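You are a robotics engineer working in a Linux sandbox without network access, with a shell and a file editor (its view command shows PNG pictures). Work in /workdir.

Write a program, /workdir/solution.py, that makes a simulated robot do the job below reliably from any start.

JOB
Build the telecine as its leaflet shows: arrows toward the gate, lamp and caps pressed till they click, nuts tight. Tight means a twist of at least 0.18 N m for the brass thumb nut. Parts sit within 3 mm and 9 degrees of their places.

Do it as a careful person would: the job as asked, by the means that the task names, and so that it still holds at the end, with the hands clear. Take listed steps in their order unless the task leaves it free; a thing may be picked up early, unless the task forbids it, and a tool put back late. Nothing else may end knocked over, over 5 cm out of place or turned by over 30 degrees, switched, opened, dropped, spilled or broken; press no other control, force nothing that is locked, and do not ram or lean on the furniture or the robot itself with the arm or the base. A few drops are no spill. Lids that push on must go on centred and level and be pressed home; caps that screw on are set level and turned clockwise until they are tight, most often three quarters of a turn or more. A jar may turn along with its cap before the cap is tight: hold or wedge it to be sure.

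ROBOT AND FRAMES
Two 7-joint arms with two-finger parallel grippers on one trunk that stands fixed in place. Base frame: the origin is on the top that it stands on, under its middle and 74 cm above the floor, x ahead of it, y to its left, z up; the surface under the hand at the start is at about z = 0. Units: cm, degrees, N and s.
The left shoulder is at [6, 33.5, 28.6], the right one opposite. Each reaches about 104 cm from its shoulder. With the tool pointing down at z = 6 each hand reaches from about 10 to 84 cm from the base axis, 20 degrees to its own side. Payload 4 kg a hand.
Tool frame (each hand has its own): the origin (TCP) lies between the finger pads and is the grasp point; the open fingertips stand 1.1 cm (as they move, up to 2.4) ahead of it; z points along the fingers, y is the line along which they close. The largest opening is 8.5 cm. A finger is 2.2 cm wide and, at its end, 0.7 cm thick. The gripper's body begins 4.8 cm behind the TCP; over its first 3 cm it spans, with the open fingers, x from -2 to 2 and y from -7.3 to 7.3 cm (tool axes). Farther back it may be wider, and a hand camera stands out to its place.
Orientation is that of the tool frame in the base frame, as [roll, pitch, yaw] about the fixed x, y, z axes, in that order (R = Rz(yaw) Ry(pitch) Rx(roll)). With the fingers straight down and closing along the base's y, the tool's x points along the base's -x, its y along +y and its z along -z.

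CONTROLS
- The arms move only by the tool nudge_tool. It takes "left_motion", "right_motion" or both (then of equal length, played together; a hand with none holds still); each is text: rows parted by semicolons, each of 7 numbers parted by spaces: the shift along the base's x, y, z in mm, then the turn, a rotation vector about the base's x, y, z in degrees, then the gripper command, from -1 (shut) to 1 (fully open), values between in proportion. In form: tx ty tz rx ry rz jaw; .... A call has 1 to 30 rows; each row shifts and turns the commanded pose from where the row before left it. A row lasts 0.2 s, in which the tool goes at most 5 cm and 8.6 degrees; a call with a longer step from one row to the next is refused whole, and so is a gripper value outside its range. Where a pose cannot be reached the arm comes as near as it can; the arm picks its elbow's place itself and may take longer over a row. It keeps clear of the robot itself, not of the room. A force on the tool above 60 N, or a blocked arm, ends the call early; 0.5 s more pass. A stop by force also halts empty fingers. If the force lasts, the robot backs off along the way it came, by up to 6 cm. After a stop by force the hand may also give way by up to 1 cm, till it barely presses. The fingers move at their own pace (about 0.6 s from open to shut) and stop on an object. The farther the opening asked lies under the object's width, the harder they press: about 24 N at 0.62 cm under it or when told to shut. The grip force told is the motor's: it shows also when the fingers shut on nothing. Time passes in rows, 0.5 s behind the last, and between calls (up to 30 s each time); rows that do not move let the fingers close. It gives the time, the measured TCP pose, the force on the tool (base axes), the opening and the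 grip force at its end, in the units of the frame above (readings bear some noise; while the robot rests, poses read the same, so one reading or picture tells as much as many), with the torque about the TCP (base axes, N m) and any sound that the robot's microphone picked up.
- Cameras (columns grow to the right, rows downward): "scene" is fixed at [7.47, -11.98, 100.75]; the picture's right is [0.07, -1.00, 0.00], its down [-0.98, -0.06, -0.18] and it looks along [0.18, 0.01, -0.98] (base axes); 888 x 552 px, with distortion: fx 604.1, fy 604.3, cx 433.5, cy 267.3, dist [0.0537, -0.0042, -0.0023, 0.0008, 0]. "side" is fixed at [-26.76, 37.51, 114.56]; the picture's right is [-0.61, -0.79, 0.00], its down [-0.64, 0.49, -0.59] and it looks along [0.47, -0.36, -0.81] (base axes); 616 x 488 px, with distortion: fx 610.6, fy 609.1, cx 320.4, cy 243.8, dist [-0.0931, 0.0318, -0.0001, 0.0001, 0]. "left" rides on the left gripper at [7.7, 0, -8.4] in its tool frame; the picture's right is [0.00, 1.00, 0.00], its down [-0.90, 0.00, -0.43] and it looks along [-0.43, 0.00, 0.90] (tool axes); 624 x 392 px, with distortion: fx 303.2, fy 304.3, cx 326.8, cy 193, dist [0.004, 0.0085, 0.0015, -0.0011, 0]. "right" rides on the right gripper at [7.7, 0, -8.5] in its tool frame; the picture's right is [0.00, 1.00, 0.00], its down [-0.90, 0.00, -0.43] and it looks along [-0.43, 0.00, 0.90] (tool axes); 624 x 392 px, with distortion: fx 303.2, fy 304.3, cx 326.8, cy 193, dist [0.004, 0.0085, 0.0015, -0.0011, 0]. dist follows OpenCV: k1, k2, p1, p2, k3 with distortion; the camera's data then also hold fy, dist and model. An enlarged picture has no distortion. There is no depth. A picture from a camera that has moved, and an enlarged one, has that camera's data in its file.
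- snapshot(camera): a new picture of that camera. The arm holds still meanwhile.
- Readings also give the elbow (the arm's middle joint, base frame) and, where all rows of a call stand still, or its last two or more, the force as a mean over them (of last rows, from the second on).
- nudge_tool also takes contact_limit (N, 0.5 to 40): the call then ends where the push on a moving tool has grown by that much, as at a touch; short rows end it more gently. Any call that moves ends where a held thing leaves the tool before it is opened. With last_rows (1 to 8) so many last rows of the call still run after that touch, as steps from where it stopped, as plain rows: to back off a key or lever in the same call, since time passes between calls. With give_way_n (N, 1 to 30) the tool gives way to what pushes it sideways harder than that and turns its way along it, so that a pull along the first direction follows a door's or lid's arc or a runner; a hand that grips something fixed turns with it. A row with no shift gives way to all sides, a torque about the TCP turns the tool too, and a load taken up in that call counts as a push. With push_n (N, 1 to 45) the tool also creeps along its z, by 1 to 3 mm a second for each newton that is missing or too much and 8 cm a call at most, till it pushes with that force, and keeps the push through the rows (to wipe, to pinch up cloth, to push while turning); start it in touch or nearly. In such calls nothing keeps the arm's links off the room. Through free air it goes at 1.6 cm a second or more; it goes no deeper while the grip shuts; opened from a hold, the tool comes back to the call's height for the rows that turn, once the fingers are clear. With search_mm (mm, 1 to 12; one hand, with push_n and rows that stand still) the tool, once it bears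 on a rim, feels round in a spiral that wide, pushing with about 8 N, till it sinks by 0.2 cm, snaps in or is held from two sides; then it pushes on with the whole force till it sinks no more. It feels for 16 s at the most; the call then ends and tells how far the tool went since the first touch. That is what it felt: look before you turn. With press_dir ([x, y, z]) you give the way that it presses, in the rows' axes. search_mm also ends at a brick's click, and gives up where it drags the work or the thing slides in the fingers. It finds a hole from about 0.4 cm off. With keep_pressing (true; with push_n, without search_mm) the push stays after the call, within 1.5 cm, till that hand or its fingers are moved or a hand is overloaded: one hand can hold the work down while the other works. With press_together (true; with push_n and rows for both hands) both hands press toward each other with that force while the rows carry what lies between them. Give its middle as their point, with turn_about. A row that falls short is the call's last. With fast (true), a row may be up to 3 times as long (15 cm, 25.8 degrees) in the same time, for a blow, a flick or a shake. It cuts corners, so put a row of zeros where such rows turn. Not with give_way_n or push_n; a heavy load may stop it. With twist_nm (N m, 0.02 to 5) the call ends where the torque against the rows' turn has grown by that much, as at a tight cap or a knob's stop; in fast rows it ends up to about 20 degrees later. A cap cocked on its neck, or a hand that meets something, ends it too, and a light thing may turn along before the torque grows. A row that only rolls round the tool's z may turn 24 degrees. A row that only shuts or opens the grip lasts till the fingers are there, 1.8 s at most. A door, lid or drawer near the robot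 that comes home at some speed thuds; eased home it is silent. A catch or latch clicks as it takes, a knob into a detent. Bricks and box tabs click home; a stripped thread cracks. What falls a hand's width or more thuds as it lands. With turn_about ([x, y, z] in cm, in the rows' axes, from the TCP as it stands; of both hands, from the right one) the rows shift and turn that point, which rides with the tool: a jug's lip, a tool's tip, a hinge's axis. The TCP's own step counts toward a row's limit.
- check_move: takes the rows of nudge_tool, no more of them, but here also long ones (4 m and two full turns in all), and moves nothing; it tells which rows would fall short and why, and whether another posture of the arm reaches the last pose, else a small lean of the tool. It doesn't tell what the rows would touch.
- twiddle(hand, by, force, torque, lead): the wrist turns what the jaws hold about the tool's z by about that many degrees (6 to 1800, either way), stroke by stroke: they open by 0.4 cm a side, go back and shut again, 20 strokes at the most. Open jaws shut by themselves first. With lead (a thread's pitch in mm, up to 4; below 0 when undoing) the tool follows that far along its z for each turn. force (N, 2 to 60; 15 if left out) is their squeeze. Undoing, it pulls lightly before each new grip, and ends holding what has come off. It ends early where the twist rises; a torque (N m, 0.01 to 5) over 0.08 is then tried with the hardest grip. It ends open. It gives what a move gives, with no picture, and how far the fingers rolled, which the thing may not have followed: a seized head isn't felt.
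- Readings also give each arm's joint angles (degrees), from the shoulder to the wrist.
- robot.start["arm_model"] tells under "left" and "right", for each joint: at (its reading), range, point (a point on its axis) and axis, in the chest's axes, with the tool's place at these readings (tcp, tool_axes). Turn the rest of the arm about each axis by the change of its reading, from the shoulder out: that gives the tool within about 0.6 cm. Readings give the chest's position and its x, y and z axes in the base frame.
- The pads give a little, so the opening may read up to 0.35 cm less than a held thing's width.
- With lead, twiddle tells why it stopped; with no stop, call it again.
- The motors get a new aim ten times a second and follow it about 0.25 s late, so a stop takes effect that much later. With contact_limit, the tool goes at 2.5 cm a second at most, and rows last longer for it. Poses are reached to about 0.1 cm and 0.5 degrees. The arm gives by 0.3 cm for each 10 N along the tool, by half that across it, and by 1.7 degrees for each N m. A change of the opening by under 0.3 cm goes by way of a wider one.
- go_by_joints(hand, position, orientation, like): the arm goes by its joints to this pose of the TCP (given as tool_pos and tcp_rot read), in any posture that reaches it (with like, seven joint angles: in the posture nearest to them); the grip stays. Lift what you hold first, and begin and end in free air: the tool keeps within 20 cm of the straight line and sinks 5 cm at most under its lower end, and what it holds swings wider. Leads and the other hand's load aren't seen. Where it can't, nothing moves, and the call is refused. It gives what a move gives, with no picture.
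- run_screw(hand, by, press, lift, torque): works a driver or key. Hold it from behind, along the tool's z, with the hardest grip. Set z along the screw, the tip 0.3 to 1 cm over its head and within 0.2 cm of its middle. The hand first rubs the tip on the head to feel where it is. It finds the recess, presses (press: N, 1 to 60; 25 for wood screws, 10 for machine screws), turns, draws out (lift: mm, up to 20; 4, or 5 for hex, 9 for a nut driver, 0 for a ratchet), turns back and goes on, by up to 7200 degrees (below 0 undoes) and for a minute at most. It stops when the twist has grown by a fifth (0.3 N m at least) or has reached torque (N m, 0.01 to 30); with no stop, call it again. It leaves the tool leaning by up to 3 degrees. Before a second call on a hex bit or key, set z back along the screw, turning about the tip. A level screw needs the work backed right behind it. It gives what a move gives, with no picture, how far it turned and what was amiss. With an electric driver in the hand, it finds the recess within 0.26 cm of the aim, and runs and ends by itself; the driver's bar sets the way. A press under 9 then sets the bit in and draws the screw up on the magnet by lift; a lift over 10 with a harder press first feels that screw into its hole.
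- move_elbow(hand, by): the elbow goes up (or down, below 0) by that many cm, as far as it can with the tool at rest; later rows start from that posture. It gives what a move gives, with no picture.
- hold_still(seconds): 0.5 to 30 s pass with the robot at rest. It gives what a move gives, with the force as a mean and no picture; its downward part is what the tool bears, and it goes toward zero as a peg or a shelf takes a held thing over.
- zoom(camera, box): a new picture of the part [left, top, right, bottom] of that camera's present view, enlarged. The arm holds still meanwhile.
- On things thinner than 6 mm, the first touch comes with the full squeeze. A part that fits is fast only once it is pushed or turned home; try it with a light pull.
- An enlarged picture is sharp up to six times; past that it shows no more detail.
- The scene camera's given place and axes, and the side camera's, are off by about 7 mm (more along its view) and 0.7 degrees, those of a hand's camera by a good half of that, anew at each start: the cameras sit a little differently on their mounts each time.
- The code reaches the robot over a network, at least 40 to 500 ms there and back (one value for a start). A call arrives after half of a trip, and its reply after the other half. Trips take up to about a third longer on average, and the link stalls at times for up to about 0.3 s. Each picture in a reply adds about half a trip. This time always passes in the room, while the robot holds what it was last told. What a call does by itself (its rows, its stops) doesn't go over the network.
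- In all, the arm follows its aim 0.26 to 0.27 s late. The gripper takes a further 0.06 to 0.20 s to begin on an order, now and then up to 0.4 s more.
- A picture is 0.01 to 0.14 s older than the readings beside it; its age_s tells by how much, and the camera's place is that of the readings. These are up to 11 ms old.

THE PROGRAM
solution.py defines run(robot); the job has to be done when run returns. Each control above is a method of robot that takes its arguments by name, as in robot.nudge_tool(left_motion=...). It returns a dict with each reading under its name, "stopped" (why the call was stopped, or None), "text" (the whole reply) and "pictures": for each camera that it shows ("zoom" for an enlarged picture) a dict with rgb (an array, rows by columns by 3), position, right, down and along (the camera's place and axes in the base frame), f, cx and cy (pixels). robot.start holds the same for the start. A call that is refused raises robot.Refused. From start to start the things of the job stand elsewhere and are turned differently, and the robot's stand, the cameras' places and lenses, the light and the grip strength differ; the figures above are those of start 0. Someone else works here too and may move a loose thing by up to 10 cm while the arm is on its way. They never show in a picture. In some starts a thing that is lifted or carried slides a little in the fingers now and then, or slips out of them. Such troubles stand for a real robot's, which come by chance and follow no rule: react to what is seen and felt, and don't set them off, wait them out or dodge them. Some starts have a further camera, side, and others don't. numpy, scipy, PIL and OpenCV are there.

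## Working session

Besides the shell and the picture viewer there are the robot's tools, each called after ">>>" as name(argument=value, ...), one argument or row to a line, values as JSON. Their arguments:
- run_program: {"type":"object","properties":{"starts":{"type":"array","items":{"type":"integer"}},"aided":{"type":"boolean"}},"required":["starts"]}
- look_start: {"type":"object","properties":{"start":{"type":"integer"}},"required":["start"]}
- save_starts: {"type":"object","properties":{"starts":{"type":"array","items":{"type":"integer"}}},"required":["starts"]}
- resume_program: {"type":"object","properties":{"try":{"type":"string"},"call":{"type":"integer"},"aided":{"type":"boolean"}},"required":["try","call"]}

Start 0 reads:
t: 0.0
left_tool_pos: [43.26, 15.59, 28.91]
left_tcp_rot: [-180.0, 0.0, -180.0]
left_ft_force: [-0.5, -0.1, -0.1]
left_moment: [-0.02, 0.01, -0.02]
left_grip_width: 8.51
left_grasp_force: 0.0
left_joint angles: [-1.8, 19.0, -36.4, 91.0, 11.6, 73.8, 143.6]
left_elbow: [19.18, 34.06, 68.5]
right_tool_pos: [41.99, -18.76, 35.35]
right_tcp_rot: [179.9, 0.1, -180.0]
right_ft_force: [0.3, -0.1, 0.0]
right_moment: [-0.02, 0.03, -0.02]
right_grip_width: 8.54
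right_grasp_force: 0.1
right_joint angles: [-15.2, 15.5, -48.5, 85.4, 11.6, 84.3, 146.6]
right_elbow: [16.2, -36.5, 69.42]
chest position: [0.01, 0.01, 28.58]
chest axes: [[1.0, 0.0004, 0.0], [-0.0004, 1.0, 0.0], [0.0, 0.0, 1.0]]
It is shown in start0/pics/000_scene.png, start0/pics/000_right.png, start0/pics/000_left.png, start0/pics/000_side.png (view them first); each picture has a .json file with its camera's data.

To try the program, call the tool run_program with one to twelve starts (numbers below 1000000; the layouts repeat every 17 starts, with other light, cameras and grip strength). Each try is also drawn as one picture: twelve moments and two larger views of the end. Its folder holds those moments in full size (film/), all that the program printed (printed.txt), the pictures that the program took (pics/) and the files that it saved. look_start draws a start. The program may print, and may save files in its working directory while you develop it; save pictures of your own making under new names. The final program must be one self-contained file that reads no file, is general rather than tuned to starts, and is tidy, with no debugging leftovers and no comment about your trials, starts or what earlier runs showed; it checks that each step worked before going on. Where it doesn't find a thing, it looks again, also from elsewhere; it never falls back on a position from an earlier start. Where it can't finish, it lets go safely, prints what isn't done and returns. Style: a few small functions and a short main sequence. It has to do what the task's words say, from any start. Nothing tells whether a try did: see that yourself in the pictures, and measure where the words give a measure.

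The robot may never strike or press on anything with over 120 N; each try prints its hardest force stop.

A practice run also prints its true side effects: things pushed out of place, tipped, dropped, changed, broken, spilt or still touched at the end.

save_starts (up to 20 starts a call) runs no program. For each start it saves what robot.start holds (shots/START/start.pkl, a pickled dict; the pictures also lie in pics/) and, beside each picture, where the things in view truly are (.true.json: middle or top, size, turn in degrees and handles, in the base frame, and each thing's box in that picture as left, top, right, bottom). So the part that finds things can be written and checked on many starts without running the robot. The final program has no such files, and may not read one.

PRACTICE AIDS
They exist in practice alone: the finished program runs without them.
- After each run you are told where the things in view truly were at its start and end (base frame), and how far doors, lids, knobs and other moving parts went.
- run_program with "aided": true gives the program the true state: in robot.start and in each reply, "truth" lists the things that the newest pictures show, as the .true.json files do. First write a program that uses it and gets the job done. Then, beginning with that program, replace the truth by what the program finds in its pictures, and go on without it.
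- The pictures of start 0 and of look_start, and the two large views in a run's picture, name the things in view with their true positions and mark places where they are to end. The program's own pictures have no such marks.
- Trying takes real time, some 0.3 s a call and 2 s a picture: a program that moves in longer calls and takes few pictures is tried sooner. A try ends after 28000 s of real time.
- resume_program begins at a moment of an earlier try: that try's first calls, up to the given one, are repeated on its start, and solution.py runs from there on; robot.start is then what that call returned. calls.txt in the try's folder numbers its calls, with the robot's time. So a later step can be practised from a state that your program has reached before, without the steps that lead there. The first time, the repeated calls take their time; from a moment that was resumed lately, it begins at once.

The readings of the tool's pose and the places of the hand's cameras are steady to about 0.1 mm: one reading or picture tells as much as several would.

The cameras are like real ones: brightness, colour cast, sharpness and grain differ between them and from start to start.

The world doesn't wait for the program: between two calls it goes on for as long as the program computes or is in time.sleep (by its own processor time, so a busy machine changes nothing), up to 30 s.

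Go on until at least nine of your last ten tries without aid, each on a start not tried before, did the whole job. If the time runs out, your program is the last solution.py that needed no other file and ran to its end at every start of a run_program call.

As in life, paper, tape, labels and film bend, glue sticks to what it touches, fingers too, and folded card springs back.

```bash
cd /workdir; ls -laR . | head -50; cat start0/pics/*.json | head -150; nproc; free -g; python3 -c "import cv2, scipy, numpy, sys; print(cv2.__version__, scipy.__version__, numpy.__version__, sys.version)"; pip list 2>/dev/null
```

```text
.:
total 16
drwxr-xr-x  4 agent agent 4096 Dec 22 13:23 .
drwxr-xr-x 22 root  root  4096 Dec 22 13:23 ..
drwxr-xr-x  2 agent agent 4096 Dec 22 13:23 pics
drwxr-xr-x  3 agent agent 4096 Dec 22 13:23 start0

./pics:
total 8
drwxr-xr-x 2 agent agent 4096 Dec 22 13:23 .
drwxr-xr-x 4 agent agent 4096 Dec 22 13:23 ..

./start0:
total 12
drwxr-xr-x 3 agent agent 4096 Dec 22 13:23 .
drwxr-xr-x 4 agent agent 4096 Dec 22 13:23 ..
drwxr-xr-x 2 agent agent 4096 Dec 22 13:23 pics

./start0/pics:
total 1684
drwxr-xr-x 2 agent agent   4096 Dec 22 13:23 .
drwxr-xr-x 3 agent agent   4096 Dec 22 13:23 ..
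-rw-r--r-- 1 agent agent    266 Jan  1  1970 000_left.json
-rw-r--r-- 1 agent agent 326020 Jan  1  1970 000_left.png
-rw-r--r-- 1 agent agent    271 Jan  1  1970 000_right.json
-rw-r--r-- 1 agent agent 328610 Jan  1  1970 000_right.png
-rw-r--r-- 1 agent agent    272 Jan  1  1970 000_scene.json
-rw-r--r-- 1 agent agent 598424 Jan  1  1970 000_scene.png
-rw-r--r-- 1 agent agent    275 Jan  1  1970 000_side.json
-rw-r--r-- 1 agent agent 435512 Jan  1  1970 000_side.png
{"position": [35.46, 15.62, 37.37], "right": [0.0, 1.0, -0.0011], "down": [0.9029, 0.0004, 0.4299], "along": [0.4299, -0.001, -0.9029], "f": 303.2, "cx": 326.8, "cy": 193.0, "fy": 304.3, "dist": [0.004, 0.0085, 0.0015, -0.0011, 0], "model": "radial", "age_s": 0.027}{"position": [34.3, -18.76, 43.75], "right": [0.0009, 1.0, -0.0002], "down": [0.9024, -0.0006, 0.4309], "along": [0.4309, -0.0007, -0.9024], "f": 303.2, "cx": 326.8, "cy": 193.0, "fy": 304.3, "dist": [0.004, 0.0085, 0.0015, -0.0011, 0], "model": "radial", "age_s": 0.029}{"position": [7.47, -11.98, 100.75], "right": [0.0651, -0.9979, 0.0], "down": [-0.9809, -0.064, -0.1838], "along": [0.1835, 0.012, -0.983], "f": 604.1, "cx": 433.5, "cy": 267.3, "fy": 604.3, "dist": [0.0537, -0.0042, -0.0023, 0.0008, 0], "model": "radial", "age_s": 0.078}{"position": [-26.76, 37.51, 114.56], "right": [-0.612, -0.7908, 0.0], "down": [-0.6374, 0.4933, -0.592], "along": [0.4682, -0.3623, -0.8059], "f": 610.6, "cx": 320.4, "cy": 243.8, "fy": 609.1, "dist": [-0.0931, 0.0318, -0.0001, 0.0001, 0], "model": "radial", "age_s": 0.073}2
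               total        used        free      shared  buff/cache   available
Mem:               3           0           3           0           0           3
Swap:              0           0           0
4.12.0 1.16.1 2.3.5 3.13.15 (main, Aug  5 2026, 12:25:43) [GCC 15.3.0]
```

View /workdir/start0/pics/000_scene.png

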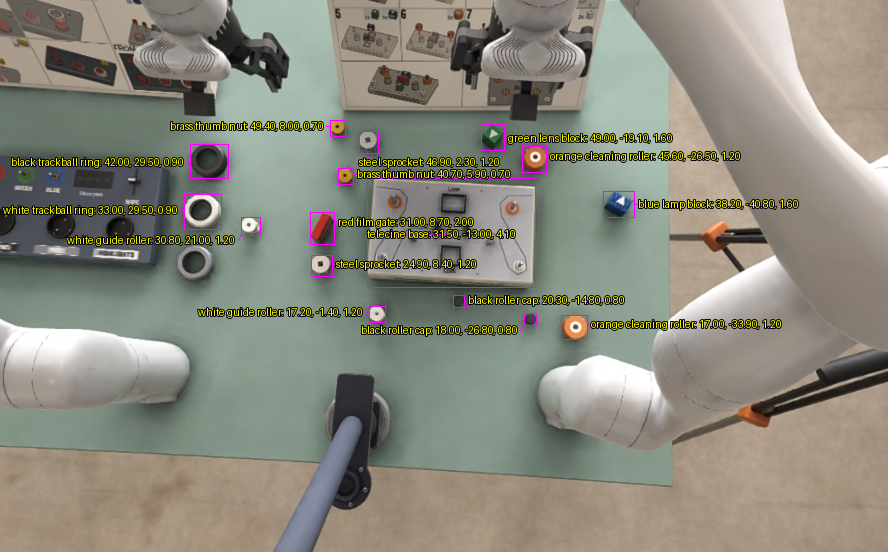

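View /workdir/start0/pics/000_right.png

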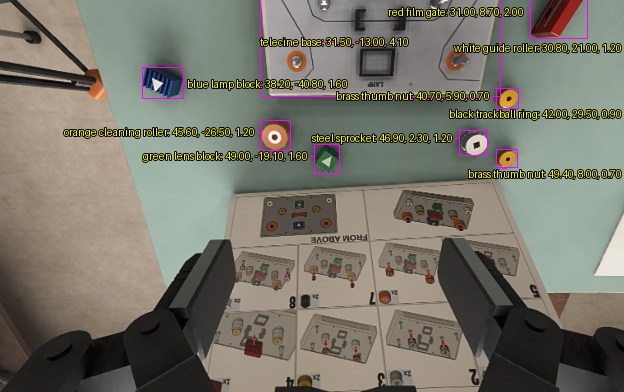

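View /workdir/start0/pics/000_left.png

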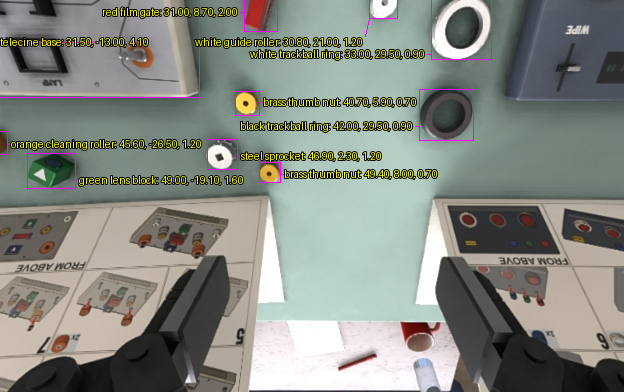

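View /workdir/start0/pics/000_side.png

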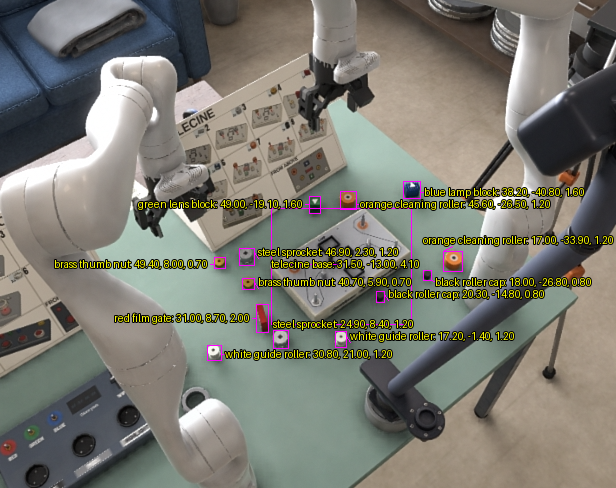

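>>> save_starts(
  starts=[0,1,2,3,4,5,6,7,8,9,10,11,12,13,14,15,16],
)

```text
shots/0: start.pkl, pics/000_scene.true.json, pics/000_right.true.json, pics/000_left.true.json, pics/000_side.true.json
shots/1: start.pkl, pics/000_scene.true.json, pics/000_right.true.json, pics/000_left.true.json, pics/000_side.true.json
shots/2: start.pkl, pics/000_scene.true.json, pics/000_right.true.json, pics/000_left.true.json, pics/000_side.true.json
shots/3: start.pkl, pics/000_scene.true.json, pics/000_right.true.json, pics/000_left.true.json, pics/000_side.true.json
shots/4: start.pkl, pics/000_scene.true.json, pics/000_right.true.json, pics/000_left.true.json, pics/000_side.true.json
shots/5: start.pkl, pics/000_scene.true.json, pics/000_right.true.json, pics/000_left.true.json, pics/000_side.true.json
shots/6: start.pkl, pics/000_scene.true.json, pics/000_right.true.json, pics/000_left.true.json, pics/000_side.true.json
shots/7: start.pkl, pics/000_scene.true.json, pics/000_right.true.json, pics/000_left.true.json, pics/000_side.true.json
shots/8: start.pkl, pics/000_scene.true.json, pics/000_right.true.json, pics/000_left.true.json, pics/000_side.true.json
shots/9: start.pkl, pics/000_scene.true.json, pics/000_right.true.json, pics/000_left.true.json, pics/000_side.true.json
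shots/10: start.pkl, pics/000_scene.true.json, pics/000_right.true.json, pics/000_left.true.json, pics/000_side.true.json
shots/11: start.pkl, pics/000_scene.true.json, pics/000_right.true.json, pics/000_left.true.json, pics/000_side.true.json
shots/12: start.pkl, pics/000_scene.true.json, pics/000_right.true.json, pics/000_left.true.json, pics/000_side.true.json
shots/13: start.pkl, pics/000_scene.true.json, pics/000_right.true.json, pics/000_left.true.json, pics/000_side.true.json
shots/14: start.pkl, pics/000_scene.true.json, pics/000_right.true.json, pics/000_left.true.json, pics/000_side.true.json
shots/15: start.pkl, pics/000_scene.true.json, pics/000_right.true.json, pics/000_left.true.json, pics/000_side.true.json
shots/16: start.pkl, pics/000_scene.true.json, pics/000_right.true.json, pics/000_left.true.json, pics/000_side.true.json
```

```bash
cd /workdir; ls shots shots/0 shots/0/pics; cat shots/0/pics/*scene.true.json; python3 -c "
import pickle
d=pickle.load(open('shots/0/start.pkl','rb'))
for k,v in d.items():
    if k!='pictures': print(k, v)
for k,v in d['pictures'].items(): print(k,{a:(b if a!='rgb' else b.shape) for a,b in v.items()})
"
```

```text
shots:
0
1
10
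11
12
13
14
15
16
2
3
4
5
6
7
8
9

shots/0:
pics
start.pkl

shots/0/pics:
000_left.json
000_left.png
000_left.true.json
000_right.json
000_right.png
000_right.true.json
000_scene.json
000_scene.png
000_scene.true.json
000_side.json
000_side.png
000_side.true.json
{"time_s": 0.0, "things": [{"name": "telecine base", "centre": [31.5, -13.0, 4.1], "size": [27.0, 16.5, 8.1], "yaw": -90.0, "tilt": 0, "foot_top_z": [0.0, 8.1], "box": [367, 178, 535, 287]}, {"name": "white guide roller", "centre": [30.8, 21.0, 1.2], "size": [2.3, 2.4, 2.4], "yaw": -135.0, "tilt": 0, "foot_top_z": [0.0, 2.4], "box": [241, 217, 260, 235]}, {"name": "orange cleaning roller", "centre": [45.6, -26.5, 1.2], "size": [3.7, 3.7, 2.4], "yaw": -94.0, "tilt": 0, "foot_top_z": [0.0, 2.4], "box": [522, 146, 546, 172]}, {"name": "steel sprocket", "centre": [46.9, 2.3, 1.2], "size": [3.1, 3.1, 2.4], "yaw": -160.0, "tilt": 0, "foot_top_z": [0.0, 2.4], "box": [359, 131, 378, 153]}, {"name": "white guide roller", "centre": [17.2, -1.4, 1.2], "size": [2.3, 2.4, 2.4], "yaw": 52.0, "tilt": 0, "foot_top_z": [0.0, 2.4], "box": [369, 306, 385, 322]}, {"name": "orange cleaning roller", "centre": [17.0, -33.9, 1.2], "size": [3.7, 3.7, 2.4], "yaw": 113.0, "tilt": 0, "foot_top_z": [0.0, 2.4], "box": [561, 315, 587, 339]}, {"name": "steel sprocket", "centre": [24.9, 8.4, 1.2], "size": [3.1, 3.1, 2.4], "yaw": -80.0, "tilt": 0, "foot_top_z": [0.0, 2.4], "box": [311, 255, 332, 276]}, {"name": "red film gate", "centre": [31.0, 8.7, 2.0], "size": [4.6, 1.4, 4.0], "yaw": 158.0, "tilt": 0, "foot_top_z": [0.0, 4.0], "box": [310, 212, 334, 244]}, {"name": "green lens block", "centre": [49.0, -19.1, 1.6], "size": [2.6, 2.6, 3.2], "yaw": 53.0, "tilt": 0, "foot_top_z": [0.0, 3.2], "box": [481, 124, 504, 150]}, {"name": "black roller cap",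 "centre": [20.3, -14.8, 0.8], "size": [1.7, 1.7, 1.6], "yaw": 121.0, "tilt": 0, "foot_top_z": [0.0, 1.6], "box": [453, 295, 464, 307]}, {"name": "brass thumb nut", "centre": [40.7, 5.9, 0.7], "size": [2.5, 2.5, 1.4], "yaw": -91.0, "tilt": 0, "foot_top_z": [0.0, 1.4], "box": [338, 168, 353, 184]}, {"name": "black roller cap", "centre": [18.0, -26.8, 0.8], "size": [1.7, 1.7, 1.6], "yaw": 2.0, "tilt": 0, "foot_top_z": [0.0, 1.6], "box": [524, 313, 536, 325]}, {"name": "brass thumb nut", "centre": [49.4, 8.0, 0.7], "size": [2.5, 2.5, 1.4], "yaw": -132.0, "tilt": 0, "foot_top_z": [0.0, 1.4], "box": [330, 120, 345, 136]}, {"name": "blue lamp block", "centre": [38.2, -40.8, 1.6], "size": [3.4, 2.4, 3.2], "yaw": 63.0, "tilt": 0, "foot_top_z": [0.0, 3.2], "box": [603, 191, 634, 217]}, {"name": "black trackball ring", "centre": [42.0, 29.5, 0.9], "size": [5.7, 5.7, 1.8], "yaw": 90.0, "tilt": 0, "foot_top_z": [0.0, 1.8], "box": [190, 144, 228, 178]}, {"name": "white trackball ring", "centre": [33.0, 29.5, 0.9], "size": [5.7, 5.7, 1.8], "yaw": 90.0, "tilt": 0, "foot_top_z": [0.0, 1.8], "box": [184, 194, 221, 229]}]}stopped None
text t: 0.0
left_tool_pos: [43.26, 15.59, 28.91]
left_tcp_rot: [-180.0, 0.0, -180.0]
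left_ft_force: [-0.5, -0.1, -0.1]
left_moment: [-0.02, 0.01, -0.02]
left_grip_width: 8.51
left_grasp_force: 0.0
left_joint angles: [-1.8, 19.0, -36.4, 91.0, 11.6, 73.8, 143.6]
left_elbow: [19.18, 34.06, 68.5]
right_tool_pos: [41.99, -18.76, 35.35]
right_tcp_rot: [179.9, 0.1, -180.0]
right_ft_force: [0.3, -0.1, 0.0]
right_moment: [-0.02, 0.03, -0.02]
right_grip_width: 8.54
right_grasp_force: 0.1
right_joint angles: [-15.2, 15.5, -48.5, 85.4, 11.6, 84.3, 146.6]
right_elbow: [16.2, -36.5, 69.42]
chest position: [0.01, 0.01, 28.58]
chest axes: [[1.0, 0.0004, 0.0], [-0.0004, 1.0, 0.0], [0.0, 0.0, 1.0]]
t 0.0
left_tool_pos [43.26, 15.59, 28.91]
left_tcp_rot [-180.0, 0.0, -180.0]
left_ft_force [-0.5, -0.1, -0.1]
left_moment [-0.02, 0.01, -0.02]
left_grip_width 8.51
left_grasp_force 0.0
left_joint angles [-1.8, 19.0, -36.4, 91.0, 11.6, 73.8, 143.6]
left_elbow [19.18, 34.06, 68.5]
right_tool_pos [41.99, -18.76, 35.35]
right_tcp_rot [179.9, 0.1, -180.0]
right_ft_force [0.3, -0.1, 0.0]
right_moment [-0.02, 0.03, -0.02]
right_grip_width 8.54
right_grasp_force 0.1
right_joint angles [-15.2, 15.5, -48.5, 85.4, 11.6, 84.3, 146.6]
right_elbow [16.2, -36.5, 69.42]
chest position [0.01, 0.01, 28.58]
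chest axes [[1.0, 0.0004, 0.0], [-0.0004, 1.0, 0.0], [0.0, 0.0, 1.0]]
arm_model {'left': {'at': [-1.76, 19.0, -36.43, 90.98, 11.62, 73.84, 143.55], 'range': [[-175.0, 175.0], [-126.0, 126.0], [-175.0, 175.0], [2.0, 145.0], [-175.0, 175.0], [-117.0, 117.0], [-175.0, 175.0]], 'point': [[6.0, 33.0, -12.83], [5.98, 33.54, 0.0], [12.81, 34.38, 19.89], [19.32, 34.07, 39.91], [35.08, 21.66, 34.23], [43.26, 15.61, 31.29], [43.26, 15.59, 14.54]], 'axis': [[0.0, 0.0, -1.0], [-0.0307, 0.9995, 0.0], [0.3255, 0.01, 0.9455], [0.5364, 0.8215, -0.1933], [0.773, -0.5702, -0.2782], [0.5937, 0.8047, 0.0001], [0.0002, 0.0, -1.0]], 'slides': [False, False, False, False, False, False, False], 'tcp': [43.26, 15.59, 0.34], 'tool_axes': [[-1.0, -0.0005, -0.0002], [-0.0005, 1.0, 0.0], [0.0002, 0.0, -1.0]]}, 'right': {'at': [-15.23, 15.45, -48.49, 85.36, 11.56, 84.28, 146.65], 'range': [[-175.0, 175.0], [-126.0, 126.0], [-175.0, 175.0], [2.0, 145.0], [-175.0, 175.0], [-117.0, 117.0], [-175.0, 175.0]], 'point': [[6.0, -33.0, -12.83], [5.86, -33.52, 0.0], [11.1, -35.61, 20.28], [16.18, -36.55, 40.69], [33.17, -24.62, 38.77], [41.96, -18.81, 37.73], [41.98, -18.78, 20.98]], 'axis': [[0.0, 0.0, 1.0], [0.2627, 0.9649, 0.0], [-0.2571, 0.07, -0.9638], [-0.5222, 0.8291, 0.1995], [-0.8312, -0.5472, 0.0981], [-0.5498, 0.8353, 0.0001], [-0.0012, -0.001, 1.0]], 'slides': [False, False, False, False, False, False, False], 'tcp': [41.99, -18.76, 6.78], 'tool_axes': [[-1.0, 0.0, -0.0012], [0.0, 1.0, 0.001], [0.0012, 0.001, -1.0]]}}
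scene {'position': array([  7.47, -11.98, 100.75]), 'right': array([ 0.0651, -0.9979,  0.    ]), 'down': array([-0.9809, -0.064 , -0.1838]), 'along': array([ 0.1835,  0.012 , -0.983 ]), 'f': 604.1, 'cx': 433.5, 'cy': 267.3, 'fy': 604.3, 'dist': array([ 0.0537, -0.0042, -0.0023,  0.0008,  0.    ]), 'model': 'radial', 'age_s': 0.078, 'rgb': (552, 888, 3)}
right {'position': array([ 34.3 , -18.76,  43.75]), 'right': array([ 9.e-04,  1.e+00, -2.e-04]), 'down': array([ 9.024e-01, -6.000e-04,  4.309e-01]), 'along': array([ 4.309e-01, -7.000e-04, -9.024e-01]), 'f': 303.2, 'cx': 326.8, 'cy': 193.0, 'fy': 304.3, 'dist': array([ 0.004 ,  0.0085,  0.0015, -0.0011,  0.    ]), 'model': 'radial', 'age_s': 0.029, 'rgb': (392, 624, 3)}
left {'position': array([35.46, 15.62, 37.37]), 'right': array([ 0.    ,  1.    , -0.0011]), 'down': array([9.029e-01, 4.000e-04, 4.299e-01]), 'along': array([ 0.4299, -0.001 , -0.9029]), 'f': 303.2, 'cx': 326.8, 'cy': 193.0, 'fy': 304.3, 'dist': array([ 0.004 ,  0.0085,  0.0015, -0.0011,  0.    ]), 'model': 'radial', 'age_s': 0.027, 'rgb': (392, 624, 3)}
side {'position': array([-26.76,  37.51, 114.56]), 'right': array([-0.612 , -0.7908,  0.    ]), 'down': array([-0.6374,  0.4933, -0.592 ]), 'along': array([ 0.4682, -0.3623, -0.8059]), 'f': 610.6, 'cx': 320.4, 'cy': 243.8, 'fy': 609.1, 'dist': array([-0.0931,  0.0318, -0.0001,  0.0001,  0.    ]), 'model': 'radial', 'age_s': 0.073, 'rgb': (488, 616, 3)}
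```

```bash
cd /workdir; mkdir -p dev view; cat > dev/mont.py <<'E'
import sys, cv2, numpy as np
def mont(ims, cols, scale=1):
    ims=[cv2.imread(i) if isinstance(i,str) else i for i in ims]
    h=max(i.shape[0] for i in ims); w=max(i.shape[1] for i in ims)
    rows=(len(ims)+cols-1)//cols
    out=np.zeros((rows*h,cols*w,3),np.uint8)
    for k,i in enumerate(ims):
        if i.ndim==2: i=cv2.cvtColor(i,cv2.COLOR_GRAY2BGR)
        out[k//cols*h:k//cols*h+i.shape[0],k%cols*w:k%cols*w+i.shape[1]]=i
    if scale!=1: out=cv2.resize(out,None,fx=scale,fy=scale,interpolation=cv2.INTER_AREA if scale<1 else cv2.INTER_CUBIC)
    return out
if __name__=='__main__':
    cv2.imwrite(sys.argv[1],mont(sys.argv[4:],int(sys.argv[2]),float(sys.argv[3])))
E
python3 dev/mont.py view/a.png 3 0.75 shots/{0,1,2,3,4,5,6,7,8}/pics/000_scene.png
python3 dev/mont.py view/b.png 3 0.75 shots/{9,10,11,12,13,14,15,16}/pics/000_scene.png
python3 - <<'E'
import json,glob,pickle
for s in range(17):
    T={}
    for f in glob.glob(f'shots/{s}/pics/*.true.json'):
        for t in json.load(open(f))['things']:
            T[(t['name'],tuple(t['centre']))]=t
    d=pickle.load(open(f'shots/{s}/start.pkl','rb'))
    print('==',s,len(T),d['left_tool_pos'],d['right_tool_pos'],d['chest position'],d['pictures']['scene']['position'],d['pictures']['scene']['rgb'].shape,d['pictures']['scene']['f'],d['pictures']['left']['f'],d['pictures']['left']['rgb'].shape)
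    print('; '.join(f"{t['name'].split()[-1][:5]}{t['name'][0]} {t['centre']} {t['yaw']:.0f}" + (f" tilt{t['tilt']}" if t['tilt'] else '') for k,t in sorted(T.items())))
E
```

```text
== 0 16 [43.26, 15.59, 28.91] [41.99, -18.76, 35.35] [0.01, 0.01, 28.58] [  7.47 -11.98 100.75] (552, 888, 3) 604.1 303.2 (392, 624, 3)
capb [18.0, -26.8, 0.8] 2; capb [20.3, -14.8, 0.8] 121; ringb [42.0, 29.5, 0.9] 90; blockb [38.2, -40.8, 1.6] 63; nutb [40.7, 5.9, 0.7] -91; nutb [49.4, 8.0, 0.7] -132; blockg [49.0, -19.1, 1.6] 53; rolleo [17.0, -33.9, 1.2] 113; rolleo [45.6, -26.5, 1.2] -94; gater [31.0, 8.7, 2.0] 158; sprocs [24.9, 8.4, 1.2] -80; sprocs [46.9, 2.3, 1.2] -160; baset [31.5, -13.0, 4.1] -90; rollew [17.2, -1.4, 1.2] 52; rollew [30.8, 21.0, 1.2] -135; ringw [33.0, 29.5, 0.9] 90
== 1 16 [45.17, 8.65, 27.34] [49.42, -22.62, 29.89] [-0.01, -0.01, 28.59] [  3.82  -2.09 105.63] (552, 888, 3) 641.0 303.2 (392, 624, 3)
capb [2.6, -12.7, 0.8] -147; capb [22.0, -37.2, 0.8] -83; ringb [42.0, 39.5, 0.9] 90; blockb [30.4, -23.2, 1.6] 138; nutb [17.8, 4.5, 0.7] 137; nutb [37.4, 4.7, 0.7] -132; blockg [42.8, -23.7, 1.6] 167; rolleo [28.1, 10.8, 1.2] -50; rolleo [38.8, -30.5, 1.2] 118; gater [41.4, 17.0, 2.0] -68; sprocs [23.7, 3.7, 1.2] 162; sprocs [41.4, 24.0, 1.2] -121; baset [30.5, -9.0, 4.1] -4; leaflt [62.4, 2.0, 13.3] -96; rollew [2.2, 13.3, 1.2] 91; rollew [51.7, 28.0, 1.2] -140
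== 2 16 [44.85, 10.1, 31.45] [41.32, -35.32, 29.85] [-0.01, -0.0, 28.58] [ 1.81 14.14 99.18] (552, 888, 3) 682.9 303.2 (392, 624, 3)
capb [16.5, -24.3, 0.8] -38; capb [17.4, -15.4, 0.8] 11; ringb [42.0, 29.5, 0.9] 90; blockb [18.2, -30.4, 1.6] -87; nutb [13.3, -8.8, 0.7] -110; nutb [39.4, 11.8, 0.7] -66; blockg [42.8, -39.7, 1.6] -107; rolleo [18.7, -39.3, 1.2] 176; rolleo [37.4, -41.3, 1.2] -170; gater [29.3, 15.4, 2.0] -41; sprocs [15.4, 0.8, 1.2] -122; sprocs [37.6, 0.3, 1.2] 116; baset [31.0, -17.5, 4.1] -90; leaflt [61.0, -17.3, 13.3] -81; rollew [31.7, 6.4, 1.2] -77; rollew [34.2, 22.0, 1.2] -76
== 3 16 [53.55, 9.22, 28.15] [37.97, -25.97, 36.03] [0.0, -0.02, 28.56] [ 6.25 11.   97.66] (552, 888, 3) 554.1 303.2 (392, 624, 3)
capb [20.7, -29.0, 0.8] 45; capb [35.2, -33.2, 0.8] 8; ringb [42.0, 29.5, 0.9] 90; blockb [5.9, -43.5, 1.6] -174; nutb [11.9, -9.6, 0.7] 52; nutb [48.2, 10.7, 0.7] -137; blockg [18.8, -46.7, 1.6] -5; rolleo [17.5, -21.1, 1.2] -5; rolleo [24.5, -43.8, 1.2] 43; gater [48.2, -2.8, 2.0] 108; sprocs [19.0, 1.0, 1.2] -100; sprocs [20.4, 6.4, 1.2] 15; baset [36.1, -16.6, 4.1] 89; leaflt [62.8, -13.6, 13.3] -91; rollew [14.3, 15.6, 1.2] -48; rollew [24.6, 19.6, 1.2] -130
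== 4 16 [45.68, -5.22, 36.33] [44.98, -49.96, 36.32] [-0.01, 0.01, 28.59] [ 12.22 -10.67 109.28] (552, 888, 3) 557.3 303.2 (392, 624, 3)
capb [12.2, -23.5, 0.8] -137; capb [48.1, -23.3, 0.8] -80; ringb [42.0, 19.5, 0.9] 90; blockb [22.0, -49.1, 1.6] -6; nutb [31.2, 2.2, 0.7] -35; nutb [50.9, 6.0, 0.7] -167; blockg [17.4, -37.8, 1.6] 117; rolleo [47.9, -54.2, 1.2] 82; gater [17.6, 3.2, 2.0] 127; sprocs [10.2, -0.8, 1.2] 90; sprocs [45.3, -41.3, 1.2] -4; baset [31.7, -21.8, 4.1] -86; leaflt [63.1, -23.4, 13.3] -89; rollew [15.0, -29.5, 1.2] 28; rollew [42.7, -2.3, 1.2] 10; ringw [33.0, 19.5, 0.9] 90
== 5 16 [45.97, -0.82, 36.43] [16.85, -66.25, 33.09] [-0.0, -0.0, 28.58] [ 26.23 -45.71 105.58] (552, 888, 3) 653.3 303.2 (392, 624, 3)Traceback (most recent call last):
  File "<stdin>", line 9, in <module>
  File "<stdin>", line 9, in <genexpr>
KeyError: 'yaw'
```

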